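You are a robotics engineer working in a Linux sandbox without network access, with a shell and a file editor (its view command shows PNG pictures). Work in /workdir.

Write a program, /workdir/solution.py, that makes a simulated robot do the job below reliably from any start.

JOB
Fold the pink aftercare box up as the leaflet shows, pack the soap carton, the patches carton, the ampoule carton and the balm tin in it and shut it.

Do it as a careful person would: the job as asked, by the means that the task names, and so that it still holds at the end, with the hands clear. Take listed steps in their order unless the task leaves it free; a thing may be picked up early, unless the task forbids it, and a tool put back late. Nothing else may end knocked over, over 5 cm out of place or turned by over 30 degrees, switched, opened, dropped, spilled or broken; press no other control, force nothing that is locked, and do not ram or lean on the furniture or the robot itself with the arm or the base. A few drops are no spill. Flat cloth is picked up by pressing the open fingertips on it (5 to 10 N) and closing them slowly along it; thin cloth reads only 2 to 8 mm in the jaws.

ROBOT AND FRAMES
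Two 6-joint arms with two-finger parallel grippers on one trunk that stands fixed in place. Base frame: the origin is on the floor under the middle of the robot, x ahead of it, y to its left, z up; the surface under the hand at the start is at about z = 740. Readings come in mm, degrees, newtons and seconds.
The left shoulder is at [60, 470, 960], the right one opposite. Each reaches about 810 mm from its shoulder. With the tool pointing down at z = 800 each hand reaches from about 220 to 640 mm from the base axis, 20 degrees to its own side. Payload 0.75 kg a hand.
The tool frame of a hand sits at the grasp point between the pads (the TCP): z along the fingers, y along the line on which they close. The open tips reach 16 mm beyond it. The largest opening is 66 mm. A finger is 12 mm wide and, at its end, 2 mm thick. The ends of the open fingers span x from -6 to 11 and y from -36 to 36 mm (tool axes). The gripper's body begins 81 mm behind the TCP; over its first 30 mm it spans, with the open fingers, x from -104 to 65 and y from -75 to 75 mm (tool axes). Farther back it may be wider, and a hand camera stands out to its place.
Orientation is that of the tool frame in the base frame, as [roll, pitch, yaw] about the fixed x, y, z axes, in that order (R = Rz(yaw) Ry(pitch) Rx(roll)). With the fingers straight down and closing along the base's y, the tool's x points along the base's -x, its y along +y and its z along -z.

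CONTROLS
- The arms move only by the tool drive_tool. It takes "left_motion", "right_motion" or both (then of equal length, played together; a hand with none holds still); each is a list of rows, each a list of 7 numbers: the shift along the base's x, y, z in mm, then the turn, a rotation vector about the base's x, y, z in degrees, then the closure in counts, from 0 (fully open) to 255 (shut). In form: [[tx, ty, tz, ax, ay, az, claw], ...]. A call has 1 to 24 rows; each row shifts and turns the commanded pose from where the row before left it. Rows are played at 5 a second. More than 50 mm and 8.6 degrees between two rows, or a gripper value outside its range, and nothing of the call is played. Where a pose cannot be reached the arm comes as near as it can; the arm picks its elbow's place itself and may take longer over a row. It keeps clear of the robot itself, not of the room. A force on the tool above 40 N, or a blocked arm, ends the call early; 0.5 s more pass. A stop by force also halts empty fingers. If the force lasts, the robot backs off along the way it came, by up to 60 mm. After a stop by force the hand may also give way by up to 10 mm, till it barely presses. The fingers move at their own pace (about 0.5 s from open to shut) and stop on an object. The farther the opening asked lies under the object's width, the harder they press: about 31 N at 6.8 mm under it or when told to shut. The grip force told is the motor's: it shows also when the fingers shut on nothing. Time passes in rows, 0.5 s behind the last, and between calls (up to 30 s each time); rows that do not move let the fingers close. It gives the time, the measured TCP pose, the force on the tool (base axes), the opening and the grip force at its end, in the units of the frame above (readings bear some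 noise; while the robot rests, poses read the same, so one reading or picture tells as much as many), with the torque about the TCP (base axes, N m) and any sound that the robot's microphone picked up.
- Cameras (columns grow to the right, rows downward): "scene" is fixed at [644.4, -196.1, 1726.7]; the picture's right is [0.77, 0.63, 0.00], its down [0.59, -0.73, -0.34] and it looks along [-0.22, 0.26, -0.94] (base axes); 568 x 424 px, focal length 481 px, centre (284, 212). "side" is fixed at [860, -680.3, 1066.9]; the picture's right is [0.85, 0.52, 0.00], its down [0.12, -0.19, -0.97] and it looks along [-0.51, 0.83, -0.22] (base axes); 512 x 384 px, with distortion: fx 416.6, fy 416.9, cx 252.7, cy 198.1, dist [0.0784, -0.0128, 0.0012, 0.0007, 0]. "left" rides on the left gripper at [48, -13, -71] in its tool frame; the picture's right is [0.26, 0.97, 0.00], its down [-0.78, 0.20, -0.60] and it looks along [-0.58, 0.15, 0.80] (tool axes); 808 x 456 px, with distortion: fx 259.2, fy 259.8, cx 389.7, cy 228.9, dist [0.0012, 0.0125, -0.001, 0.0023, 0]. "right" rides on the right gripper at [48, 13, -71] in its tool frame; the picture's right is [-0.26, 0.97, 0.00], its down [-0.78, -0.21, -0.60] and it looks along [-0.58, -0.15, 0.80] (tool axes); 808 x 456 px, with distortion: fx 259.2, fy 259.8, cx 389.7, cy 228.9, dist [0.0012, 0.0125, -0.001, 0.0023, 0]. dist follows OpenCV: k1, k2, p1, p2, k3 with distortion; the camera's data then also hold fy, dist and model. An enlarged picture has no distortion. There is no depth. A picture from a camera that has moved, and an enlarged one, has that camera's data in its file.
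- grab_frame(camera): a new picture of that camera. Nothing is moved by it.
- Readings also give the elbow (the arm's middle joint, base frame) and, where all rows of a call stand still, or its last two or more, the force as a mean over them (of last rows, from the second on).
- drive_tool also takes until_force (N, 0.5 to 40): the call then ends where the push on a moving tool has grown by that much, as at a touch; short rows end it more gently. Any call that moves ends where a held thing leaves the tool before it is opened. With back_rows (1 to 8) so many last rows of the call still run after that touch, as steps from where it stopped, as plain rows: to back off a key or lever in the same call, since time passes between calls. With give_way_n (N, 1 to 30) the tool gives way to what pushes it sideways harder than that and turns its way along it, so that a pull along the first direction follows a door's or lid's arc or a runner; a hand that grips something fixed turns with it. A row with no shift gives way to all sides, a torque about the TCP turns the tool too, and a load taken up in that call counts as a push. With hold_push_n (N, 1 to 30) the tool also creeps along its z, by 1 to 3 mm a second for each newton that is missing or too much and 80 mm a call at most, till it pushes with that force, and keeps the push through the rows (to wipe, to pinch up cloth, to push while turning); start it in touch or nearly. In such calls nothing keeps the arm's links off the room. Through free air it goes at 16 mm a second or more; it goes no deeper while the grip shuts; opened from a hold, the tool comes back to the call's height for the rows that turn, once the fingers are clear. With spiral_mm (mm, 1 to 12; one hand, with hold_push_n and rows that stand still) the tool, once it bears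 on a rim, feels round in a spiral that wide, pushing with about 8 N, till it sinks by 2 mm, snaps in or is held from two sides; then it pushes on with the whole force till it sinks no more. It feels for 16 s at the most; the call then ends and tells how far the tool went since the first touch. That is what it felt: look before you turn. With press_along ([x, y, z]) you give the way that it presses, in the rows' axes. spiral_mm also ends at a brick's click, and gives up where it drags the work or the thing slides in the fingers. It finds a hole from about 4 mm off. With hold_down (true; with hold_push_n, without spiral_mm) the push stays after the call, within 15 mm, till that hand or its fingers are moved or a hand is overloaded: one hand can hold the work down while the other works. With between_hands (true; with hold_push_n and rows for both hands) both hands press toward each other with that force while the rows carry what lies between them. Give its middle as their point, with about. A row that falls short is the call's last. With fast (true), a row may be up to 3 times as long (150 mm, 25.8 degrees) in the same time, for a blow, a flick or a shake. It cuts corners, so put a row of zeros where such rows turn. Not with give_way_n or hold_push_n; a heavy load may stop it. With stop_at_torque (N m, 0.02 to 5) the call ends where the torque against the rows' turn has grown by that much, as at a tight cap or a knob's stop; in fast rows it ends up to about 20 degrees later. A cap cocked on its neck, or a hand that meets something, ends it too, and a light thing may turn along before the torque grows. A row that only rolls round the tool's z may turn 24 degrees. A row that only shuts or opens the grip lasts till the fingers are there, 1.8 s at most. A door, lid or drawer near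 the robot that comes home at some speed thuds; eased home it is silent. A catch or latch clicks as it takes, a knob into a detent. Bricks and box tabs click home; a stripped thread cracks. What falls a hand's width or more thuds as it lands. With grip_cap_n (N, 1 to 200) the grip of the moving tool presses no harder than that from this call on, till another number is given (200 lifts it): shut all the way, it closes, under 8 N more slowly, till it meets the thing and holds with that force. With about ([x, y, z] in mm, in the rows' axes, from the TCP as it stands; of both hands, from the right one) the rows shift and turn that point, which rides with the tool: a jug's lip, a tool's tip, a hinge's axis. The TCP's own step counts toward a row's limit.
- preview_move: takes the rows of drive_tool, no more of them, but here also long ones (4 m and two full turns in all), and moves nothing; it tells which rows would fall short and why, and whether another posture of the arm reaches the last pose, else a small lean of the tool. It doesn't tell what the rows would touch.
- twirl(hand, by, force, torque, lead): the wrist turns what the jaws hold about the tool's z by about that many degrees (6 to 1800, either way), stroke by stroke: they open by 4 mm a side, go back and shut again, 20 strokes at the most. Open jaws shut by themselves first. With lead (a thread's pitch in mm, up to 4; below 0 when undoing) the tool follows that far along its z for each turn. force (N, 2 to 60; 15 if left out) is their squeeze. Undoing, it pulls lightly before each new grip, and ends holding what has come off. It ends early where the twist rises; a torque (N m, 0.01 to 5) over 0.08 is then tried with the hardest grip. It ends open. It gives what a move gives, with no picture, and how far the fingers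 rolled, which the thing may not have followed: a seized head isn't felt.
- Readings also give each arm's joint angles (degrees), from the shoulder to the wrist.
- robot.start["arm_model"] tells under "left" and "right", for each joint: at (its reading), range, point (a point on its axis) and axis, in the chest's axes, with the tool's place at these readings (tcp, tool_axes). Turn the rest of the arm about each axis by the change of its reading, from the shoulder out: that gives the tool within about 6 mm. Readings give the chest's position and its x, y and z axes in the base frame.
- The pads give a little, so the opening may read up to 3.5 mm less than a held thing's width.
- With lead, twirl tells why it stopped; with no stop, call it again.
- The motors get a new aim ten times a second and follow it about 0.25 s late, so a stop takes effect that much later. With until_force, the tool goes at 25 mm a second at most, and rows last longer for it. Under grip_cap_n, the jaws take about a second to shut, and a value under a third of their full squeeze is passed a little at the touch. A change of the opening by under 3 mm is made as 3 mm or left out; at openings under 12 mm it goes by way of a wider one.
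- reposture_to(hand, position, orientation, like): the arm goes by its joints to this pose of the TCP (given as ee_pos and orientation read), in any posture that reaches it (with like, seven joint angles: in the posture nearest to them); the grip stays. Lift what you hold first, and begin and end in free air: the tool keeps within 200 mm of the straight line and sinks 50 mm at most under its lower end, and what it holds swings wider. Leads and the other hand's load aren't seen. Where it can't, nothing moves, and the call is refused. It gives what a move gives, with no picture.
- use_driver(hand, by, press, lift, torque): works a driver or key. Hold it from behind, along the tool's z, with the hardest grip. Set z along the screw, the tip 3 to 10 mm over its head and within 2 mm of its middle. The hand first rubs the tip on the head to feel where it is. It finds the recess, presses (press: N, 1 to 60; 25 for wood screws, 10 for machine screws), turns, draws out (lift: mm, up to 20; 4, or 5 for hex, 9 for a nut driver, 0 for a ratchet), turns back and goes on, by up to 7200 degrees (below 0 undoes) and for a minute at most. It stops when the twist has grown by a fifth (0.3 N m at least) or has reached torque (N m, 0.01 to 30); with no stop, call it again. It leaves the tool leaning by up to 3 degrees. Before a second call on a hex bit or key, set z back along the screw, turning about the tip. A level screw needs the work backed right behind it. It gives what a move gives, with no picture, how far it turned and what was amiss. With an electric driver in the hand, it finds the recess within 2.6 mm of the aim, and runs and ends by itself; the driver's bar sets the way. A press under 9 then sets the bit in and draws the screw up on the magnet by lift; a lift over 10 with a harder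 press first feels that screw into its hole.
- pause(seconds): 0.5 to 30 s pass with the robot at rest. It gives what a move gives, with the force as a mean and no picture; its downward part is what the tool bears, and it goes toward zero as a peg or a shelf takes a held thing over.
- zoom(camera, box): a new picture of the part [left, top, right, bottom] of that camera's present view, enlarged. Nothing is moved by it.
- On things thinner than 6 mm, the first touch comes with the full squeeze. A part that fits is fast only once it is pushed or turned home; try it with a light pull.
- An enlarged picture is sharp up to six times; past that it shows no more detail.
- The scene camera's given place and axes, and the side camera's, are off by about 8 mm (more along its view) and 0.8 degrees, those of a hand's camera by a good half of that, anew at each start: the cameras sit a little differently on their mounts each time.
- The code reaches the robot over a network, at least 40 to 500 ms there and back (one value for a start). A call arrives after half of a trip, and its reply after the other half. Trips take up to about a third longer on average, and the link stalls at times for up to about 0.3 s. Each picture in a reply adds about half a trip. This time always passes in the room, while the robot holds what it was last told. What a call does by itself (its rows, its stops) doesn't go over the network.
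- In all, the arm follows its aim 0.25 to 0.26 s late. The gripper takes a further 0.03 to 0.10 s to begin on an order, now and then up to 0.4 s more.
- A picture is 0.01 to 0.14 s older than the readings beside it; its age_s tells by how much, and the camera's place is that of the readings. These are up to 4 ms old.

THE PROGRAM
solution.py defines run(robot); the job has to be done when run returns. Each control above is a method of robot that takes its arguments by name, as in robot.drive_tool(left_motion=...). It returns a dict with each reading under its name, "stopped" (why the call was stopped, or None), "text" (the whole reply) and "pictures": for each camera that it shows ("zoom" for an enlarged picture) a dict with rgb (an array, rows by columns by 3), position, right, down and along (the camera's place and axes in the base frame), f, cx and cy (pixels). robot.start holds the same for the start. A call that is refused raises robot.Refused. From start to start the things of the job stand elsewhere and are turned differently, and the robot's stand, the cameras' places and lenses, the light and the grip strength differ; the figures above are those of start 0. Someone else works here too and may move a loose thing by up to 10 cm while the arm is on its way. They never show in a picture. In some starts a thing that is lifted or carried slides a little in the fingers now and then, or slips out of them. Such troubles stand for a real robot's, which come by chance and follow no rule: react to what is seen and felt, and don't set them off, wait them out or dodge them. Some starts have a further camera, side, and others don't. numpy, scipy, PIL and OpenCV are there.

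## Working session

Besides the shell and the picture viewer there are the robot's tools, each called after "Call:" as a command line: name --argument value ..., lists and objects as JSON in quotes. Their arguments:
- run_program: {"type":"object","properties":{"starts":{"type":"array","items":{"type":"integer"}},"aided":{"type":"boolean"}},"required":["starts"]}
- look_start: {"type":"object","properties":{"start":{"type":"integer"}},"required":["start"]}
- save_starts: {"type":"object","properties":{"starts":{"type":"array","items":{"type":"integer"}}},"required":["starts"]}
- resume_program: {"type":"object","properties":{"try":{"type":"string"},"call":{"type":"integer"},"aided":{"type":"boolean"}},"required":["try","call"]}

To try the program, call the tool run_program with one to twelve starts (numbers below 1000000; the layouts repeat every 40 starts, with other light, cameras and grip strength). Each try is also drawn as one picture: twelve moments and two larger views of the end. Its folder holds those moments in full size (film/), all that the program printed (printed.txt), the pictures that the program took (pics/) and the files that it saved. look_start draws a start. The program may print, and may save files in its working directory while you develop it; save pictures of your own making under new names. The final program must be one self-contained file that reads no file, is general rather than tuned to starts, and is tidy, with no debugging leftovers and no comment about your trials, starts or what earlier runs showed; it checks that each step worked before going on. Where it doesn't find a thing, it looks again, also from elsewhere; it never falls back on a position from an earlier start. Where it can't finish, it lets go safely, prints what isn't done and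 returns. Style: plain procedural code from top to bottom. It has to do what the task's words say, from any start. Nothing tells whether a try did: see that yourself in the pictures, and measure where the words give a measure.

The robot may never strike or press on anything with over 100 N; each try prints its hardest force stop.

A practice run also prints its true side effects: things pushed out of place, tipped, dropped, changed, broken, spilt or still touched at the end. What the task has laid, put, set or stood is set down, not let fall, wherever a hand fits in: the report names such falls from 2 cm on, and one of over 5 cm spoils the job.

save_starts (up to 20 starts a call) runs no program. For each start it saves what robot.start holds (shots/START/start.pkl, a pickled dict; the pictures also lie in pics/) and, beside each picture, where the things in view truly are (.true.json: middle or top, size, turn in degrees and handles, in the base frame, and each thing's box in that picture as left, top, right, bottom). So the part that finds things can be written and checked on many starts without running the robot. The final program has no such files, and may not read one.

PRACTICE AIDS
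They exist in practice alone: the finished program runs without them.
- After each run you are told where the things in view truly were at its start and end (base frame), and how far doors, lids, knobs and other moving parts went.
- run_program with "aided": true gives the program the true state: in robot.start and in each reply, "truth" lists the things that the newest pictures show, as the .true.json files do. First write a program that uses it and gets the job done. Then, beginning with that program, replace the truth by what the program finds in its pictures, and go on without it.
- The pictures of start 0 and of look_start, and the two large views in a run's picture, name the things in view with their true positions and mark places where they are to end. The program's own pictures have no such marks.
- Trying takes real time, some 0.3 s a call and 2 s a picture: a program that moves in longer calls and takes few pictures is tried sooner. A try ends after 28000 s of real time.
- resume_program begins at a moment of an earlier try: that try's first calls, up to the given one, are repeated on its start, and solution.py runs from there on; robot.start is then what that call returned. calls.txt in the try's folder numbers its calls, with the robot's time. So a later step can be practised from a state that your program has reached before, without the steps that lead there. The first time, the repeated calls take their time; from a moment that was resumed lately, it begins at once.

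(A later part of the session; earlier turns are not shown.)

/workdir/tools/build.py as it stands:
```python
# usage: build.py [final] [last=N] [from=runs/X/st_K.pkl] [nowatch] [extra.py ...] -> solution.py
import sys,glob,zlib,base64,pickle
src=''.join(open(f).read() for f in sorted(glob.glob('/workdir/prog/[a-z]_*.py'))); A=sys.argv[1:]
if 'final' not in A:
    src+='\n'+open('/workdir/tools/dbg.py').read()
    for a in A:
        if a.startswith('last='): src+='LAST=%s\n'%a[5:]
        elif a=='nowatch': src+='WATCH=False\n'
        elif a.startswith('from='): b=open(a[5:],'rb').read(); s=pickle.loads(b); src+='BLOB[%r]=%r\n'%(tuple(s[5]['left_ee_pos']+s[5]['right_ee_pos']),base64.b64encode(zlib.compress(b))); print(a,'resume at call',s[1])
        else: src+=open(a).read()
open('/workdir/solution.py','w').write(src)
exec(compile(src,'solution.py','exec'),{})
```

```bash
cd /workdir && cat prog/f_front.py prog/g_back.py
```

```text
# ---------------------------------------------------------------- the ears

EARS_PLACE = (383, 114, -30)   # where the box lies while its front ears are folded
FRONT_PLACE = (370, 99, -30)   # and while its front wall is

# For each ear: its corner of the box, the hand that folds it, how that hand leans inward along x
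# and along y, and the height of its tip (each at the start and at the end), and how far it bends the ear.
EARS = {'right front ear': ((1, -1), 'right', (4, -14), (8, 20), (13, 19), 132),
        'left front ear': ((-1, -1), 'right', (-9, -14), (3, 20), (15, 21), 132),
        'left back ear': ((-1, 1), 'left', (4, -14), (8, 33), (11, 22), 138),
        'right back ear': ((1, 1), 'left', (4, -14), (8, 33), (11, 22), 138)}


def ear_pose(name, angle, height, push=0):
    """The outer finger lies against the ear near its end."""
    (sx, sy), _, x_leans, y_leans, _, _ = EARS[name]
    z = lean(-sx * np.interp(angle, (60, 130), x_leans), -sy * np.interp(angle, (0, 70), y_leans))
    along = np.array([-sx * sind(angle), sy * cosd(angle), 0])
    normal = np.array([sx * cosd(angle), sy * sind(angle), 0])
    bulk = np.array([(side * (5 + 0.32 * back), -sx * y, -back) for back in (0, 30) for side in (-1, 1)
                     for y in (0.1 * back, 2 + 0.47 * back)]) @ tool_axes(z, (0, -1, 0)).T
    tip = np.array([sx * 88.5, sy * 63.3, height]) + 45 * along + (1.2 - (bulk @ normal).min()) * normal
    return pose(tip, z, (0, -1, 0), 30, -sx, -push * normal)


def fold_ear(name):
    """Swings an ear in till it stays across the box. The finger rises on the way, which keeps the ear off the floor."""
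    (sx, sy), hand, _, _, (low, high), goal = EARS[name]
    for _ in range(5):
        approach(hand, lambda: pose((sx * 55, sy * 65 - 25, 125), lean(0, -sy * 8), (0, -1, 0), OPEN), around(name, 50))
        angle = state['angles'][name]
        if angle > 70:
            return
        start = np.clip(angle - 15, -18, 50)
        swing = [ear_pose(name, now, np.interp(now - angle, (0, 70), (low, high)), np.interp(now - angle, (0, 20, 70), (0, 1, 2)))
                 for now in np.linspace(angle, goal, 9)]
        go(**{hand: [ear_pose(name, start, 85), ear_pose(name, start, low)]})
        go(40, **{hand: swing[:6]})
        if np.linalg.norm(off_aim(hand)[:2]) < 12:
            go(40, **{hand: swing[6:]})
            wait(5)
            go(60, **{hand: [ear_pose(name, now, high) for now in (110, 90, 70, 55)] + [ear_pose(name, 55, 90)]})
            state['angles'][name] = 70.0
        else:
            go(60, **{hand: swing[4::-1] + [ear_pose(name, start, 85)]})
        resync(hand)
    raise Trouble(f'the {name} does not stay in')


def pin(hand, spot, z, x=(0, -1, 0)):
    """The shut fingers hold the floor down at this spot."""
    def at(up, press=0, width=0):
        return pose((*spot, CARD + 2 + up), z, x, width, push=-press * UP)

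    before = state['box']
    approach(hand, lambda: at(110, width=OPEN))
    if box_shift(before) > 20:
        raise Trouble('the box has been moved')
    go(**{hand: [at(95)] * 5 + [at(12)]})
    go(25, **{hand: [at(0), at(0, 20)]})


def unpin(hand):
    go(**{hand: arms[hand]['aim']._replace(load=np.zeros(6))})
    rise(hand, 95)


def fold_front_ears():
    arrange(*EARS_PLACE, 10)
    pin('left', (-5, 45), lean(10, -22))
    fold_ear('right front ear')
    fold_ear('left front ear')
    park('right')
    unpin('left')


# ---------------------------------------------------------------- the front wall

GRIP_X = np.array([33.0, 0, 0])   # the right hand works on the front wall to the right of its middle
HOLD = 15                         # and holds it at this height, once it stands
FRONT = ('front wall', 'wall top', 'inner wall')


def slope(angle):
    """The direction that rises from the box's y axis by this angle."""
    return np.array([0, cosd(angle), sind(angle)])


def wall_point(wall, r):
    return GRIP_X + (0, -66.5, 1.2) + r * slope(180 - wall)


def front_point(wall, total, r):
    """The point on the inner wall's outer face, r from its crease; total is the sum of the three creases."""
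    top = np.interp(total - wall, (60, 120, 170), (8, 22, 55))
    return wall_point(wall, 51.2) + 6.8 * slope(180 - wall - top) + r * slope(180 - total) + 1.2 * slope(270 - total)


def front_angles():
    return state['angles']['front wall'], sum(state['angles'][name] for name in FRONT)


def front_stage(creases, sides=76, ears=80):
    return dict(zip(FRONT, creases)) | {'left side': sides, 'right side': sides, 'left front ear': ears, 'right front ear': ears}


# how the front may stand before it is rolled in, or after it has sprung back
ROLLED_IN = front_stage((90, 84, 96), 89, 89)
FRONT_STAGES = [front_stage((wall, top, inner)) for wall in (0, 14, 27, 40, 52)
                for top, inner in ((2, 20), (4, 42), (6, 62), (25, 65), (45, 65), (50, 10))] + [
    front_stage((65, 55, 65)), front_stage((78, 75, 90), 85, 85), ROLLED_IN]


def look_at_front():
    approach('right', lambda: pose((15, -115, 135), lean(0, 12), (-1, 0, 0), OPEN), FRONT_STAGES)
    return front_angles()


def wall_pose(height, down=0, width=9, squeeze=0, least=5):
    """The right hand's fingers stand on either side of the doubled front wall, as upright as its reach allows."""
    tip = GRIP_X + (0, -63, height)
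    distance = np.linalg.norm((in_base(state['box'], tip) - SHOULDER['right'])[:2])
    tilt = max(least, np.interp(distance, (587, 642), (2, 17)))
    return pose(tip, lean(0, tilt), (-1, 0, 0), width, push=(0, 0.2 * down, -down), squeeze=squeeze)


def hold_front():
    """The right hand takes the box by its doubled front wall."""
    approach('right', lambda: wall_pose(130, width=OPEN))
    go(right=wall_pose(80, width=30))
    go(60, right=wall_pose(HOLD, width=30))
    go(30, cap=14, right=[wall_pose(HOLD, squeeze=SHUT)] * 5)
    if not 4 < reading('right', 'gripper_width') < 13:
        raise Trouble('the front wall is not in the hand')


def slanting_pose(tip, tilt, width, finger, push=(0, 0, 0), back=0):
    """The right hand's fingers point toward the lid, and a little to the left, which avoids the wrist's singularity."""
    aside = np.interp(tilt, (12, 32), (0, 25))
    z = cosd(aside) * lean(0, tilt) - (sind(aside), 0, 0)
    return pose(tip - back * z, z, (-1, 0, 0), width, finger, push)


def lift_front():
    """The near finger bears on the hook close to its crease, and lifts the front wall off the table by friction."""
    def at(wall, off=0, back=0, inward=0, lift=0):
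        push = inward * slope(-wall) + lift * slope(90 - wall)
        return slanting_pose(front_point(wall, wall + hook, 4) - (0, off, 0), 50, OPEN, -1, push, back)

    hook = fold_of('inner wall')
    travel('right', at(0, 8, 130))
    go(right=at(0, 8, 30))
    go(40, right=[at(0, 8), at(0), at(0, inward=7)])
    go(40, right=[at(wall, inward=inward, lift=2) for wall, inward in ((8, 7), (18, 7), (30, 5), (42, 4), (56, 3))])
    wait(3)
    go(60, right=[at(40), at(28, 4), at(20, 12, 10), at(20, 12, 130)])
    state['angles']['front wall'] = 28.0


def roll_front():
    """The near finger raises the front wall and backs it, while the far one rolls the inner wall in over the ears.

    The wall has to stand before the hook touches the ears, or the hook drags them inward and jams on them.
    """
    def raising(wall, width=OPEN, back=0):
        push = np.interp(wall, (25, 90), (0, 4)) * (back == 0)
        return slanting_pose(wall_point(wall, 45) + 1.2 * slope(270 - wall), 57, width, -1, push * slope(90 - wall), back)

    def rolling(total, wall=85):
        tilt = np.interp(total, (140, 162, 195, 210, 255), (56, 40, 14, 4, 2))
        tip = front_point(wall, total, np.interp(total, (140, 200), (39, 36))) + slope(270 - total)
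        width = ((tip - wall_point(wall, 0)) @ slope(90 - wall) + 1.2) / cosd(90 - wall - tilt)
        push = (0, 2, -np.interp(total, (145, 225), (0, 7)))
        return slanting_pose(tip, tilt, width, 1, push)._replace(squeeze=SHUT * (total > 215))

    start = front_angles()[0] - 10
    travel('right', raising(start, back=130))
    go(right=raising(start, back=22))
    go(50, right=[raising(wall) for wall in np.linspace(start, 84, 8)])
    go(35, cap=12, right=[raising(84, 52)] * 3)
    if reading('right', 'gripper_width') > 57:
        raise Trouble('the far finger has caught on the edge of the inner wall')
    if not bear_down('right', [rolling(total) for total in (162, 180, 195, 210, 225, 240, 255)], 35, 14, 12):
        raise Trouble('the inner wall meets resistance')
    go(30, right=[wall_pose(np.clip(tip_now('right')[2], 5, 15), 4, squeeze=SHUT, least=2)] * 8)
    if not 4 < reading('right', 'gripper_width') < 22:
        raise Trouble('the doubled wall is not in the hand')


def ridge_pose(y, height, press=0):
    return pose((-72, y, height), lean(21, -13), (-0.6, -0.8, 0), push=-press * UP)


def land_on_ridge(hand, at, y):
    """Sets the shut tips on the doubled wall at this y, by the poses at(). Returns the aim that brought them there."""
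    aim = y + 1
    for _ in range(3):
        go(60, **{hand: at(aim, 68)})
        go(25, **{hand: [at(aim, 56), at(aim, 54, 5)]})
        miss = tip_now(hand)[1] - y
        if abs(miss) < 2:
            break
        aim -= 0.8 * miss
    return aim


def press_tabs_home():
    """While the right hand pinches the doubled wall, the left presses on its ridge till both tabs have clicked.

    The hard pinch brings the tabs over their slots; they sink in as it eases.
    """
    aside, pinch = pose((-120, 0, 115), lean(21, -10), (0, -1, 0)), arms['right']['aim']
    unpin('left')
    go(left=[aside, aside._replace(width=OPEN)])
    state['angles'].update(front_stage((90, 60, 119), 88, 89))
    look('left')
    state['angles'].update(ROLLED_IN)
    go(left=[aside, ridge_pose(-60, 90)])
    for y in (-61, -61.5, -59.5, -63.5, -58, -65):
        aim = land_on_ridge('left', ridge_pose, y)
        for _ in range(3):
            if state['clicks'] < 2 and tip_now('left')[2] > 48:
                go(30, cap=200, right=[pinch] * 10)
                go(25, left=ridge_pose(aim, 54, 26))
                go(30, right=[pinch._replace(width=reading('right', 'gripper_width') + 5, squeeze=0)] * 15)
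        if state['clicks'] >= 2:
            break
    go(30, right=[pinch._replace(width=40, load=np.zeros(6), squeeze=0)] * 2)
    wait(4)
    go(left=[ridge_pose(aim, 56), ridge_pose(aim, 90), aside])
    rise('right', 90)


def crease_front():
    """Bends the inner wall to a hook."""
    park('right')
    fold_flat('inner wall', 54, lambda: arrange(*EARS_PLACE, 26), 0.5)


def fold_front():
    """Raises the front wall, and rolls the hook in till its tabs hold."""
    for tries in range(5):
        wall, total = front_angles()
        if wall > 80 and total > 240 and (state['clicks'] >= 2 or tries == 4):
            return
        if wall < 12 and total - wall < 42:
            crease_front()
        if wall < 60:
            arrange(*FRONT_PLACE, 12)
        pin('left', (-22, 55), lean(10, -25))
        wall, total = look_at_front()
        if wall < 18 and (wall >= 12 or total - wall >= 42):
            lift_front()
            wall, total = look_at_front()
        if wall < 18:
            unpin('left')
            continue
        if wall > 80 and total > 240:
            hold_front()
        else:
            state['clicks'] = 0
            roll_front()
        press_tabs_home()
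        look_at_front()
    raise Trouble('the front wall does not hold')


# ---------------------------------------------------------------- the back wall and the lid

BACK_PLACE = (361, 96, -18)   # where the box lies while its back is folded


def carry(x, y, yaw, down=2):
    """Slides the held box to this place, and holds it down there with that force."""
    go(30, right=wall_pose(HOLD, 2, squeeze=SHUT))
    state['box'] = flat_frame(x, y, yaw)
    go(40, right=[wall_pose(HOLD, 2, squeeze=SHUT), wall_pose(HOLD, down, squeeze=SHUT)])


def let_front_go():
    go(30, right=wall_pose(HOLD, 2, squeeze=SHUT))
    go(60, right=[wall_pose(HOLD, width=30)] * 4 + [wall_pose(85, width=30)])
    resync('right')


def shift_box(x, y, yaw, leeway):
    """Moves the box, once its front wall stands, unless it lies about here already."""
    if box_shift(flat_frame(x, y, yaw)) > leeway:
        park('left')
        hold_front()
        carry(x, y, yaw)
        let_front_go()
        park('right')


def fold_back_ears():
    park('left')
    hold_front()
    carry(*BACK_PLACE, 14)
    fold_ear('left back ear')
    fold_ear('right back ear')
    park('left')
    let_front_go()
    park('right')


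def fold_wings():
    for name, inset in (('right wing', 7), ('left wing', 16)):
        fold_flat(name, 90, lambda: shift_box(*BACK_PLACE, 18), inset)


def fold_flap():
    """The flap is creased only part of the way: its spring against the front wall keeps the lid shut."""
    fold_flat('flap', 52, lambda: shift_box(*BACK_PLACE, 28))


def lid_point(wall, total, r, out=0):
    """The point r along the lid and that far off its middle plane, on the outside."""
    return np.array([0, 66.5, 1.2]) + 51 * slope(wall) + r * slope(total) + out * slope(total - 90)


def lid_angles():
    return state['angles']['back wall'], state['angles']['back wall'] + state['angles']['lid']


# how the lid may stand: on its way up, sprung open again, or shut
SHUT_LID = {'back wall': 88, 'lid': 94, 'flap': 85}
LID_STAGES = [{'back wall': wall, 'lid': lid} for wall, lid in (
    (0, 0), (12, 0), (24, 0), (36, 0), (48, 0), (10, 30), (10, 45), (20, 15), (35, 20), (50, 15), (50, 30), (38, 38))] + [
    {'back wall': 51, 'lid': 50, 'flap': flap} for flap in (30, 45, 60, 80)] + [SHUT_LID]


def look_at_lid(still=False):
    approach('left', lambda: pose((-40, 110, 250), lean(15, -5), (-1, 0, 0), OPEN), LID_STAGES + around('flap', 10), still)


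def lift_lid():
    """The left hand lifts the lid by its flap and keeps it taut, so that the crease under the back wall breaks."""
    def at(angles, width, out=0, pull=0, squeeze=0):
        wall, total = angles
        way = total - 0.16 * wall + state['angles']['flap']
        tip = lid_point(wall, total, 123.2) + (24 + out) * slope(way)
        return pose(tip, -slope(way - 0.12 * wall), (-1, 0, 0), width, push=pull * slope(total), squeeze=squeeze)

    start, bent = lid_angles(), max(0, state['angles']['lid'])
    top, rest = (60, 72 + bent / 3), (29, 35 + bent / 2)
    travel('left', at(start, 30, 70))
    go(60, left=at(start, 30))
    go(30, cap=15, left=[at(start, 3, squeeze=SHUT)] * 2)
    go(60, left=[at(angles, 3, pull=min(7, 3 + bent / 6), squeeze=SHUT) for angles in np.linspace(start, top, 8)])
    wait(5)
    go(60, left=[at(angles, 3, squeeze=SHUT) for angles in np.linspace(top, rest, 4)])
    go(60, left=[at(rest, 30)] * 4 + [at(rest, 30, 60)])
    resync('left')
    state['angles'].update({'back wall': 26.0, 'lid': 2 + bent / 2})


def push_lid_up():
    """The shut fingers of the left hand get under the lid, and push it up till the back wall stands."""
    wall, start = lid_angles()

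    def at(total, push=0, off=(0, 0, 0)):
        tilt = np.clip(113 - total, 22, 48)
        out = 1.2 + max(0, 38 * np.tan(np.radians(108 - tilt - total))) * (total < 100)
        across = slope(-tilt)
        tip = lid_point(np.interp(total, (start, 104), (wall, 88)), total, 85, out)
        tip += 5 * across * np.sign(across @ slope(total - 90))
        return pose(tip + off, lean(0, -tilt), (0, -1, 0), push=push * slope(total + 90))

    behind = 45 * slope(max(start, 35) - 15) + (0, 15, 0)
    rise('left', 220)
    travel('left', at(start, off=behind + 110 * UP))
    go(left=[at(start, off=behind - 5 * UP), at(start, off=8 * slope(start - 90))])
    go(50, left=[at(total, 1.5) for total in np.linspace(start, 104, 8)])
    wait(2)
    go(60, left=[at(total) for total in (90, 75, 60, 50)] + [at(50, off=(0, 55, 20)), at(50, off=(0, 55, 120))])
    resync('left')
    state['angles'].update({'back wall': 48.0, 'lid': 4.0})


def raise_back():
    """Folds the back wall up, which springs back half way, and slides the box to where it is packed."""
    shift_box(*BACK_PLACE, 20)
    park('left')
    pin('right', (0, 8), lean(0, 30), (-1, 0, 0))
    for tries in range(6):
        look_at_lid()
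        wall = lid_angles()[0]
        if wall > 38 - tries:
            park('left')
            unpin('right')
            return shift_box(*PACKING_PLACE, 10)
        if wall < 17:
            lift_lid()
        else:
            push_lid_up()
    raise Trouble('the back wall does not come up')
```

```bash
cd /workdir && cat prog/h_items.py prog/i_pack.py prog/j_shut.py
```

```text
# ---------------------------------------------------------------- seeing the items

# size; hue of the sides (logs of green over red and of blue over green) beyond that of the grey
# fingers; how far across the top has that hue too; place in the box; lean of the hand that holds it
Item = namedtuple('Item', 'size hue band place tilt')
AMPOULE, TIN = 'ampoule carton', 'balm tin'
ITEMS = {'soap carton': Item((62, 42, 20), (0.24, -0.19), 0, (-37, 29), 7),
         'patches carton': Item((66, 46, 18), (0.45, 0.18), 14, (34, 27), 7),
         AMPOULE: Item((70, 30, 19), (0.05, 0.05), 31, (34, -21), 0),
         TIN: Item((46, 46, 18), (-0.16, -0.55), 0, (-35, -24), 10)}
BOARD = 8.0   # the thickness of the board on which the items are laid out


def outward_at(point):
    return unit((point - SHOULDER['right']) * (1, 1, 0))


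def item_frame(name, t, yaw):
    """The frame under an item's middle, its y pointing away from the right shoulder as well as its shape allows."""
    R, outward = turned(UP, yaw), outward_at(t)
    if name == TIN:
        return np.array([np.cross(outward, UP), outward, UP]).T, t
    return (R if R[:, 1] @ outward > 0 else R @ turned(UP, 180)), t


def boxed(points):
    return np.all(np.abs((points - state['box'][1]) @ state['box'][0])[..., :2] < (70, 50), -1)


def item_edges(name):
    """Points along the borders of an item's faces, from its middle; its rounded edges make it look a little smaller.

    For each: its place, the way into the face, the face's normal, whether the face is dark, and whether the next one is.
    """
    size, band = np.array(ITEMS[name].size) / 2 - (0.45, 0.45, 0.2), ITEMS[name].band
    up, edges = size * UP, []
    if name == TIN:
        for out in (np.array([cosd(a), sind(a), 0]) for a in range(0, 360, 15)):
            edges += [(21.8 * out - up, UP, out, True, False), (19.8 * out + up, -out, UP, False, True),
                      (22.5 * out + up, -out, UP, True, True)]
    else:
        for out in (np.array([cosd(a), sind(a), 0]) for a in range(0, 360, 90)):
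            along = np.cross(UP, out)
            middle, half = out * size, np.abs(along) @ size
            for point in np.linspace(middle - (half - 4) * along, middle + (half - 4) * along, int(half / 4)):
                dark = point[1] + size[1] < band
                edges += [(point - up, UP, out, True, False), (point + up, -UP, out, True, dark),
                          (point + up, -out, UP, dark, True)]
            edges += [(middle + end * half * along + level * up, -end * along, out, True, True)
                      for end in (1, -1) for level in (-0.4, 0.4)]
    return [np.array(column) for column in zip(*edges)]


ITEM_EDGES = {name: item_edges(name) for name in ITEMS}


def item_maps(view, name):
    """Maps of the picture: the channel in which the item's sides are darkest, blue, and how like them each pixel is."""
    red, green, blue = np.moveaxis(cv2.GaussianBlur(view['rgb'].astype(np.float32), (0, 0), 0.7) + 1, 2, 0)
    hue = cv2.GaussianBlur(np.log(np.dstack([green / red, blue / green])), (0, 0), 0.8)
    fingers = cv2.dilate(view['clear'], np.ones((25, 25), np.uint8)) < 0.5
    hue -= np.median(hue[fingers & (green <= np.percentile(green[fingers], 75))], 0)
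    shade = blue if name == TIN else red
    bright = cv2.blur(cv2.dilate(cv2.blur(green, (5, 5)), np.ones((41, 41), np.uint8)), (31, 31))
    like = np.clip(2 - np.linalg.norm((hue - ITEMS[name].hue) * (1, 0.6), axis=2) / 0.1, 0, 1)
    dark = np.clip(((0.57 if name == AMPOULE else 0.75) - shade / bright) / 0.15, 0, 1)
    return shade / bright, blue / bright, like * dark * view['clear']


def item_match(view, maps, name, poses, step, thin=1):
    """How well the item's edges show at each pose (middle, roll, pitch, yaw), this many mm to either side of them.

    Returns the sum of the matches, the most it could be, and the part of it that has the item's colour.
    """
    shade, blue, like = maps
    point, inward, normal, dark, next_dark = (column[::thin] for column in ITEM_EDGES[name])
    turns = view['R'].T @ Rotation.from_euler('xyz', poses[:, 3:], degrees=True).as_matrix()
    point, inward, normal = ((vectors @ turns.transpose(0, 2, 1)).reshape(-1, 3) for vectors in (point, inward, normal))
    point += np.repeat((poses[:, :3] - view['t']) @ view['R'], len(dark), 0)
    dark, next_dark, distance = np.tile(dark, len(poses)), np.tile(next_dark, len(poses)), np.linalg.norm(point, axis=1)
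    weight = np.clip((-(point * normal).sum(1) / distance - 0.1) / 0.15, 0, 1) * np.where(dark, 1, 0.7)
    weight *= 1 - (dark & next_dark) * np.clip((point * inward).sum(1) / distance / 0.05, 0, 1)
    use, match, coloured = weight > 0, np.zeros(len(weight)), np.zeros(len(weight))
    pixels, inside, across = edge_normals(view, point[use], np.cross(inward[use], normal[use]), inward[use])
    across *= (view['f'] / distance[use])[:, None]
    within, beyond = pixels + step * across, pixels - step * across
    weight[use] *= inside & (sample(view['clear'], within) > 0.99) & (sample(view['clear'], beyond) > 0.99)
    darker = np.tanh((sample(shade, beyond) - sample(shade, within)) / 0.25)
    paler = np.tanh((sample(blue, within) - sample(blue, beyond)) / 0.12)
    likeness = np.maximum(*(sample(like, pixels + depth * across) for depth in (1.7, 4))) if step > 1 else 1
    match[use] = np.where(dark[use], darker * (0.3 + 0.7 * likeness) - 0.3 * (1 - likeness), paler)
    # within the box, whatever is not pink is an item
    on_pink = np.clip((sample(view['pink'], beyond) - sample(view['pink'], within) - 0.08) / 0.2, 0, 1)
    match[use] += on_pink * (1 - match[use]) * np.repeat(boxed(poses[:, :3]), len(use) // len(poses))[use]
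    coloured[use] = dark[use] * darker * likeness
    return [(weight * part).reshape(len(poses), -1).sum(1) for part in (match, 1, coloured)]


def fit_item(view, name, near, span):
    """The pose, this far round a point, at which the item shows best, and how well it matches there."""
    def scores(poses, step, thin=1):
        match, most, _ = item_match(view, maps, name, poses, step, thin)
        bottom = poses[:, 2] - ITEMS[name].size[2] / 2
        unlikely = (0.3 * np.maximum(min(near[2], TABLE + BOARD) - 2 - bottom, 0)
                    + np.where(boxed(poses[:, :3]), 0.1, 0.6) * np.maximum(bottom - TABLE - BOARD, 0))
        return match - 0.15 * most - 0.15 * np.hypot(poses[:, 3], poses[:, 4]) - unlikely

    maps, level = item_maps(view, name), TABLE + BOARD / 2 + ITEMS[name].size[2] / 2
    offsets = np.arange(-span, span + 1, 3)
    places = np.array([(near[0] + x, near[1] + y, level + 1) for x in offsets for y in offsets])
    pixels, inside = to_pixels(view, (places - view['t']) @ view['R'])
    colour = sample(cv2.GaussianBlur(maps[2], (0, 0), view['f'] * 22 / np.linalg.norm(near - view['t'])), pixels)
    for other, (_, t) in state['items'].items():
        if other != name and span > 6:
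            colour -= np.linalg.norm((places - t)[:, :2], axis=1) < 22
    # the tin has nearly the colour of the table, so it is tried at many more places
    places = places[np.argsort(-(colour + 0.01) * inside)[:9000 if name == TIN else 900]]
    yaws = [0] if name == TIN else range(0, 360 if 0 < ITEMS[name].band < 30 else 180, 9)
    poses = np.array([(*place, 0, 0, yaw) for yaw in yaws for place in places])
    score = np.concatenate([scores(part, 2.2, 2) for part in np.array_split(poses, len(yaws))])
    # the best poses are varied at random, less and less, and the best of those kept
    random = np.random.default_rng(0)
    for spread, step in zip(np.geomspace(2, 0.3, 9), (2, 2, 1.6, 1.6, 1.3, 1.3, 0.9, 0.9, 0.9)):
        poses = np.repeat(poses[np.argsort(-score)[:12]], 40, 0)
        change = spread * random.normal(size=poses.shape) * (0.8, 0.8, 2, 1.5, 1.5, 1.5) * (random.random(poses.shape) < 0.6)
        sight = poses[:, :3] - view['t']
        change[:, :2] += change[:, 2:3] * sight[:, :2] / sight[:, 2:]
        poses = poses + change
        score = scores(poses, step)
    best = poses[np.argsort(-score)[:12]].mean(0, keepdims=True)
    return best[0], *np.ravel(item_match(view, maps, name, best, 1.5))


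def has_moved(name, t):
    return name not in state['items'] or np.linalg.norm((state['items'][name][1] - t)[:2]) > 10


def look_for(name, near, span):
    """The frame at which the right hand's camera sees an item, this far round a point, or None."""
    wait(0.5)
    view = hand_view('right')
    fit, match, most, coloured = fit_item(view, name, near, span)
    if match < max(8, 0.3 * most):
        return None
    rivals = [fit_item(view, other, fit[:3], 6) for other in ITEMS if other != name and has_moved(name, fit[:3])]
    if any(rival[1] + rival[3] > match + coloured for rival in rivals):
        return None
    return item_frame(name, fit[:3] - UP * ITEMS[name].size[2] / 2, fit[5])


def still_there(name):
    """Looks from where the hand is whether an item lies where it was last seen, and refines its place."""
    frame = look_for(name, state['items'][name][1], 42)
    if frame is None or has_moved(name, frame[1]):
        return False
    state['items'][name] = frame
    return True


# ---------------------------------------------------------------- packing

PACKING_PLACE = (318, 30, -46)
SEARCH_SPOTS = [(520, -85), (420, 0), (600, -170), (600, 20), (400, -140), (300, 90)]
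# forward lean, sideways lean and roll for looks at an item
ITEM_VIEWS = [(22, 0, 0), (32, 0, 0), (6, 0, 0), (-10, 0, 0), (15, 25, 0), (15, -25, 0)]


def item_views(point, distance):
    """Takes the right hand to each of its views of this point that it can reach: slanting ones, or into the box from above."""
    targets = [facing_pose('right', point, distance, *view) for view in ITEM_VIEWS]
    if boxed(point):
        x = (point - state['box'][1]) @ state['box'][0][:, 0]
        targets = [pose((x + ahead, y, 100), lean(0, 6), (-1, 0, 0), OPEN) for ahead, y in ((25, 0), (45, -15), (10, -15))]
    for target in targets:
        if within_reach('right', target):
            travel('right', target)
            yield


def see_item(name, near, distance, span, views):
    """Looks for an item this far round a point. A sighting at a new place counts only if it holds from another side."""
    for _ in islice(item_views(near, distance), views):
        known, frame = dict(state['items']), look_for(name, near, span)
        if frame is not None:
            moved = has_moved(name, frame[1])
            state['items'][name] = frame
            if not moved or any(still_there(name) for _ in islice(item_views(frame[1], 190), 1, 3)):
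                return True
            state['items'] = known
    return False


def find_item(name):
    """Looks for an item where it was last seen, and then all round."""
    rise('right', 90)
    if name in state['items'] and see_item(name, state['items'][name][1], 190, 110, 2):
        return
    if not any(see_item(name, np.array([x, y, TABLE]), 300, 170, 1) for x, y in SEARCH_SPOTS):
        raise Trouble(f'the {name} is not to be seen')


def grip_pose(name, frame, up=0, gap=0, press=0):
    """The fingers stand on either side of an item that lies at this frame, with a gap of so much in all."""
    size, tilt = ITEMS[name].size, ITEMS[name].tilt
    across = (0, -1, 0) if name == TIN else (-1, 0, 0)
    return pose((0, 0, 8 + up), lean(0, tilt), across, min(OPEN, size[1] + gap), push=-press * UP, frame=frame)


def pick_up(name):
    """Takes an item by its long sides. Returns whether it is in the hand."""
    travel('right', grip_pose(name, state['items'][name], 54, OPEN))
    if not still_there(name):
        return False
    frame = state['items'][name]
    go(70, right=[grip_pose(name, frame, up, 16) for up in (54, 54, 54, 20, 0)])
    # a finger that has come down on something leaves the hand too high
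    if off_aim('right')[2] < 4.5:
        go(60, cap=10, right=[grip_pose(name, frame)._replace(squeeze=SHUT)] * 5)
        if abs(reading('right', 'gripper_width') - ITEMS[name].size[1]) < 5:
            arms['right']['holds'] = name
            return True
    go(60, right=[grip_pose(name, frame, 0, 16)] * 3 + [grip_pose(name, frame, 80, 16)])
    return False


def set_down(frame):
    """Lowers the held item till it rests at this frame, and lets it go."""
    name = arms['right']['holds']
    go(60, right=grip_pose(name, frame, 8))
    go(20, right=grip_pose(name, frame, press=2))
    arms['right']['holds'] = None
    state['items'][name] = frame
    go(40, right=[grip_pose(name, frame, gap=4)] * 4)
    go(60, right=grip_pose(name, frame, 75, 4))
    resync('right')


def rake_plan(name):
    """The way in which an item has to be pulled, square to one of its sides, and how far, to come within reach."""
    R, t = state['items'][name]
    way = min((sign * R[:, axis] for sign in (1, -1) for axis in (0, 1)), key=lambda way: way @ outward_at(t))
    for pull in range(0, 200, 5):
        if within_reach('right', grip_pose(name, (R, t + pull * way))):
            break
    return way, pull + 10 * (pull > 0)


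def room_for(name):
    """Points on the table that have to be free, to pull the item within reach and to grip it there."""
    (R, t), size, (way, pull) = state['items'][name], ITEMS[name].size, rake_plan(name)
    fingers = [R @ (x, side * (size[1] / 2 + y), 0) for x in (-8, 8) for y in (4, 16) for side in (1, -1)]
    points = [t + pull * way + finger for finger in fingers]
    if pull:
        width, depth = np.abs(np.cross(UP, way) @ R) @ size, np.abs(way @ R) @ size
        points += [t + along * way + across * np.cross(UP, way) for across in np.linspace(-width / 2, width / 2, 4)
                   for along in np.arange(-depth / 2 - 22, pull + depth / 2 + 15, 10)]
    return np.array(points)


def clearance(name, frame, points):
    """How far the nearest of these points is from an item that lies at this frame."""
    outside = np.maximum(np.abs((points - frame[1]) @ frame[0])[:, :2] - np.array(ITEMS[name].size[:2]) / 2, 0)
    return np.linalg.norm(outside, axis=1).min()


def loose_items():
    return [name for name, (_, t) in state['items'].items() if not boxed(t)]


def in_the_way(name, points, margin=3):
    """The other loose items that come this close to any of these points."""
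    return [other for other in loose_items() if other != name and clearance(other, state['items'][other], points) < margin]


def move_aside(name, room):
    """Moves an item out of this room, to where another lay before, or else straight into the box."""
    others = np.array([t for other, (_, t) in state['items'].items() if other != name])
    free = [frame for frame in (item_frame(name, t, yaw_of(R)) for R, t in state['spots'])
            if clearance(name, frame, room) > 12 and clearance(name, frame, others) > 50
            and within_reach('right', grip_pose(name, frame))]
    if not pick_up(name):
        return
    if free:
        go(60, right=[grip_pose(name, state['items'][name], 30), grip_pose(name, free[0], 30)])
        set_down(free[0])
    else:
        put_in_box(name)


def shove(name, other):
    """The shut fingers push an item along its length, past another that lies too close beside it."""
    (R, t), half = state['items'][name], ITEMS[name].size[0] / 2
    middle, plans = np.mean([spot for _, spot in state['spots']], 0), []
    for way in (R[:, 0], -R[:, 0]):
        far = max(20, (state['items'][other][1] - t) @ way + ITEMS[other].size[0] / 2 + 25)
        track = np.array([t + along * way for along in np.arange(-half - 30, far + half, 10)])
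        plans.append((len(in_the_way(name, track[:3])), len(in_the_way(name, track)),
                      np.linalg.norm(t + far * way - middle), far, way))
    far, way = min(plans, key=lambda plan: plan[:3])[3:]

    def at(along, up=0):
        return reaching_pose('right', t + (along - half - 7) * way + (8 + up) * UP)

    travel('right', at(-10, 60))
    go(70, right=at(-10))
    if off_aim('right')[2] < 4.5:
        go(40, right=at(far))
        state['items'][name] = R, t + far * way
    rise('right', 90)


def rake(name, way, pull):
    """The slanting fingers bear on the item's far upper edge, and pull it nearer."""
    (R, t), size = state['items'][name], ITEMS[name].size
    depth = 35 if name == TIN else np.abs(way @ R) @ size
    start = t + size[2] * UP - way * (depth / 2 + 11)
    reach = start - SHOULDER['right']

    def at(pulled, up=0, press=0):
        tilt = np.degrees(np.arcsin(np.clip((np.linalg.norm(reach[:2]) - pulled / 2 - 578) / 221, 0.3, 0.8)))
        tip = start + pulled * way + UP * (up - 11 / np.tan(np.radians(tilt + 18)))
        return pose(tip, sind(tilt) * outward_at(start) - cosd(tilt) * UP, way, 24, push=-press * UP, frame=BASE)

    travel('right', at(depth, 50)._replace(width=OPEN))
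    if not still_there(name):
        return
    go(right=[at(0, 45), at(0, 14)])
    go(20, right=[at(0), at(0, press=3)])
    go(50, right=[at(pulled, press=3) for pulled in np.linspace(0, pull, 6)[1:]])
    go(40, right=[at(pull), at(pull - 6, 15)])
    go(right=at(pull - 6, 70))
    state['items'][name] = R, t + pull * way


def place_in_box(name):
    return state['box'][0], in_base(state['box'], (*ITEMS[name].place, CARD))


def packed(name, flat=True):
    """Whether the item was last seen in the box, clear of where the wings and the flap go, and flat on its floor."""
    R, t = state['items'][name]
    middle = (t - state['box'][1]) @ state['box'][0]
    half = np.full(2, 23) if name == TIN else np.abs(state['box'][0].T @ R)[:2, :2] @ ITEMS[name].size[:2] / 2
    return middle[2] < (7 if flat else 25) and np.all(np.abs(middle[:2] - (0, 3)) + half < (79, 57))


def put_in_box(name):
    """Carries the held item over the wall, looks past it at the box, and sets it down in its place."""
    origin, over = state['items'][name], (-20, -45, CARD) if name == TIN else (-40, 0, CARD)
    go(80, right=grip_pose(name, origin, 72 + TABLE - origin[1][2]))
    approach('right', lambda: grip_pose(name, (state['box'][0], in_base(state['box'], over)), 80))
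    go(right=grip_pose(name, place_in_box(name), 66))
    set_down(place_in_box(name))


def make_room(name, other):
    """Gets another item out of the way. Two that hinder each other are pulled nearer together, and then parted."""
    hindered = in_the_way(other, room_for(other))
    if not hindered and rake_plan(other)[1] == 0:
        move_aside(other, room_for(name))
    elif hindered and rake_plan(name)[1] == 0:
        shove(name, other)
    else:
        pulled = name if hindered and rake_plan(name)[1] > rake_plan(other)[1] else other
        rake(pulled, *rake_plan(pulled))


def pack(name):
    """Puts one item in the box, and pulls it nearer first if it lies beyond the reach of an upright hand."""
    seen_inside = 0
    for tries in range(14):
        shift_box(*PACKING_PLACE, 25)
        for item in [other for other in loose_items() if other != name] + [name]:
            find_item(item)
        seen_inside += boxed(state['items'][name][1])
        if packed(name, flat=seen_inside < 3):
            return
        hindering = in_the_way(name, room_for(name), 3 if tries < 6 else 11)
        try:
            if hindering:
                make_room(name, hindering[0])
            elif rake_plan(name)[1] > 0:
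                rake(name, *rake_plan(name))
            elif pick_up(name):
                put_in_box(name)
                if still_there(name) and packed(name):
                    return
        except Slip as slip:
            print(f'Trying again: {slip}')
    raise Trouble(f'the {name} does not get into the box')


def find_items():
    park('left')
    for name in ITEMS:
        find_item(name)
    state['spots'] = list(state['items'].values())


# ---------------------------------------------------------------- shutting the lid

SHUTTING_PLACE = (350, 55, -42)
AJAR = 148.0   # the sum of the back wall's and the lid's angles at which the right hand takes over


def corner_pose(wall, total, r, width, push=0, off=(0, 0, 0)):
    """The left hand's front finger lies on the lid, r from its crease, and its rear one behind the back wall."""
    tilt = np.interp(total, (50, 100, AJAR), (40, 46, 48))
    out = 2.5 + max(0, (123 - r) * np.tan(np.radians(115 - tilt - total))) * (total < 100)
    return pose(lid_point(wall, total, r, out) + off, lean(0, -tilt), (-1, 0, 0), width, -1, push * slope(total + 90))


def backing_pose(r, push=0, off=(0, 0, 0)):
    """The left hand's front finger keeps the lid ajar, and its rear one pushes on the back wall with this force."""
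    tip = lid_point(90, AJAR, r, 2.5)
    return pose(tip + off, lean(0, -48), (-1, 0, 0), (68.5 - tip[1]) / cosd(48), -1, (0, -push, -100 / r))


def backstop_pose(y, z=38, push=0):
    return pose((0, y, z), lean(-35, 40), (0, -1, 0), 24, push=(0, push, 0))


def front_view():
    return pose((0, -120, 130), lean(0, 30), (0, -1, 0), OPEN)


def tuck_pose(total, flap, push=0, off=(0, 0, 0)):
    """The right hand's near fingertip lies on the flap, and its far one on the lid or just over it."""
    inward = slope(total + flap + 90)
    tip = lid_point(90, total, 123.2) + 22 * slope(total + flap) - 1.2 * inward
    return pose(tip + off, lean(0, max(3, total - 149)), (-1, 0, 0), 44, -1, push * inward)


def press_pose(total, push=0, up=0, width=OPEN):
    """The right hand's far fingertip lies on the lid, and its near one is in front of it."""
    return pose(lid_point(90, total, 82, 1.2) + up * UP, lean(0, 3), (-1, 0, 0), width, 1, -push * UP)


def swing_lid_over():
    """The right hand keeps the box from sliding while the left stands the back wall up and bends the lid over."""
    wall, start = lid_angles()
    lid = start - wall
    # once the lid's crease is soft, the push has to come close to it, or the wings land on the back ears
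    soft = lid > 20
    rising = [(now, total, np.interp(total, (80, 100), (85, 10 if soft else 44)),
               12 if soft else np.interp(total, (60, 90), (46, OPEN)))
              for now, total in np.linspace((wall, start), (90, 90 + max(lid, 10)), 7)]
    bending = [] if soft else [(90, total, 44, OPEN, 7) for total in (115, 130)]
    rise('left', 220)
    travel('left', corner_pose(*rising[0], off=(0, 32, 150)))
    travel('right', backstop_pose(-90, 110))
    go(right=backstop_pose(-88))
    go(30, right=backstop_pose(-73))
    go(left=[corner_pose(*rising[0], off=off) for off in ((0, 32, 5), 8 * slope(start - 90))])
    go(50, cap=30, left=[corner_pose(*stage, np.interp(stage[0], (wall, 90), (1, 2.5 + soft))) for stage in rising])
    go(40, left=[corner_pose(*stage) for stage in bending] + [backing_pose(44, 4)] * 2, right=backstop_pose(-73, push=4 if soft else 6))
    if off_aim('left')[2] > 9:
        raise Trouble('the lid meets resistance')
    wait(3)
    go(30, left=[backing_pose(44, 0.5)] * 3, right=backstop_pose(-73, push=1))
    go(right=[backstop_pose(-100, 45), backstop_pose(-125, 80), front_view()])
    state['angles'].update({'back wall': 90, 'lid': AJAR - 90})
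    if not look('right', [{'lid': lid} for lid in range(42, 75, 4)] + LID_STAGES) or lid_angles()[1] < 134:
        raise Trouble('the lid has slipped from under the left hand')


def tuck_flap():
    """The right hand bends the flap, guides it in behind the front wall and presses the lid home.

    The left hand keeps the box from sliding away, from where it now touches the back wall.
    """
    start, flap = lid_angles()[1], state['angles']['flap']
    behind = np.array([0, tip_now('left', 1)[1] - 70.5, 0])
    go(right=[tuck_pose(start, flap, off=off) for off in ((0, -20, 45), (0, 2, 25), (0, 0, 5))])
    for share in (0.33, 0.67, 1):
        go(40, cap=30, right=tuck_pose(start, flap + share * (99 - flap), 6.5 * share),
           left=backing_pose(44 - 24 * share, 5 * share, behind))
    stages = [stage for stage in ((150, 105), (155, 109), (159, 109), (163, 107), (167, 103)) if stage[0] > start]
    for deeper in (0, 6, 12):
        if bear_down('right', [tuck_pose(*stage, 7, (0, deeper, 0)) for stage in stages], 40, 5, 4):
            break
    else:
        raise Trouble('the flap lands on the front wall')
    go(40, right=[press_pose(173, 3, width=50), press_pose(177, 3), press_pose(182, 7)], left=backing_pose(20, 2, behind + 3 * UP))
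    wait(4)
    go(30, right=[press_pose(180), press_pose(180, up=20)], left=backing_pose(44, off=(0, 30, 20)))
    go(right=press_pose(180, up=90), left=backing_pose(44, off=(0, 60, 130)))
    state['angles'].update(SHUT_LID)


def settle_front():
    """The right hand presses the doubled front wall down once more, now that the flap leans on it."""
    def at(y, height, press=0):
        return pose((0, y, height), lean(0, -8), (0, -1, 0), push=-press * UP)

    state['angles'].update(SHUT_LID)
    approach('right', front_view)
    travel('right', at(-61, 100))
    aim = land_on_ridge('right', at, -61)
    go(25, right=at(aim, 54, 25))
    wait(4)
    go(60, right=[at(aim, 56), at(aim, 110)])
    park('right')


def shut_lid():
    for _ in range(3):
        park('left')
        shift_box(*SHUTTING_PLACE, 15)
        approach('right', front_view, around('flap', 20))
        park('right')
        look_at_lid(still=True)
        if lid_angles()[1] < 130:
            swing_lid_over()
            tuck_flap()
            park('right')
            look_at_lid()
        if lid_angles()[1] > 172:
            park('left')
            settle_front()
            look_at_lid()
        if lid_angles()[1] > 172:
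            return park('left')
    raise Trouble('the lid does not stay shut')
```

```bash
cd /workdir && python tools/build.py final && python -m pyflakes solution.py 2>&1 | head; wc solution.py; cp solution.py keep/final095.py
```

```text
python3.13: No module named pyflakes
  2234  13783 101848 solution.py
```

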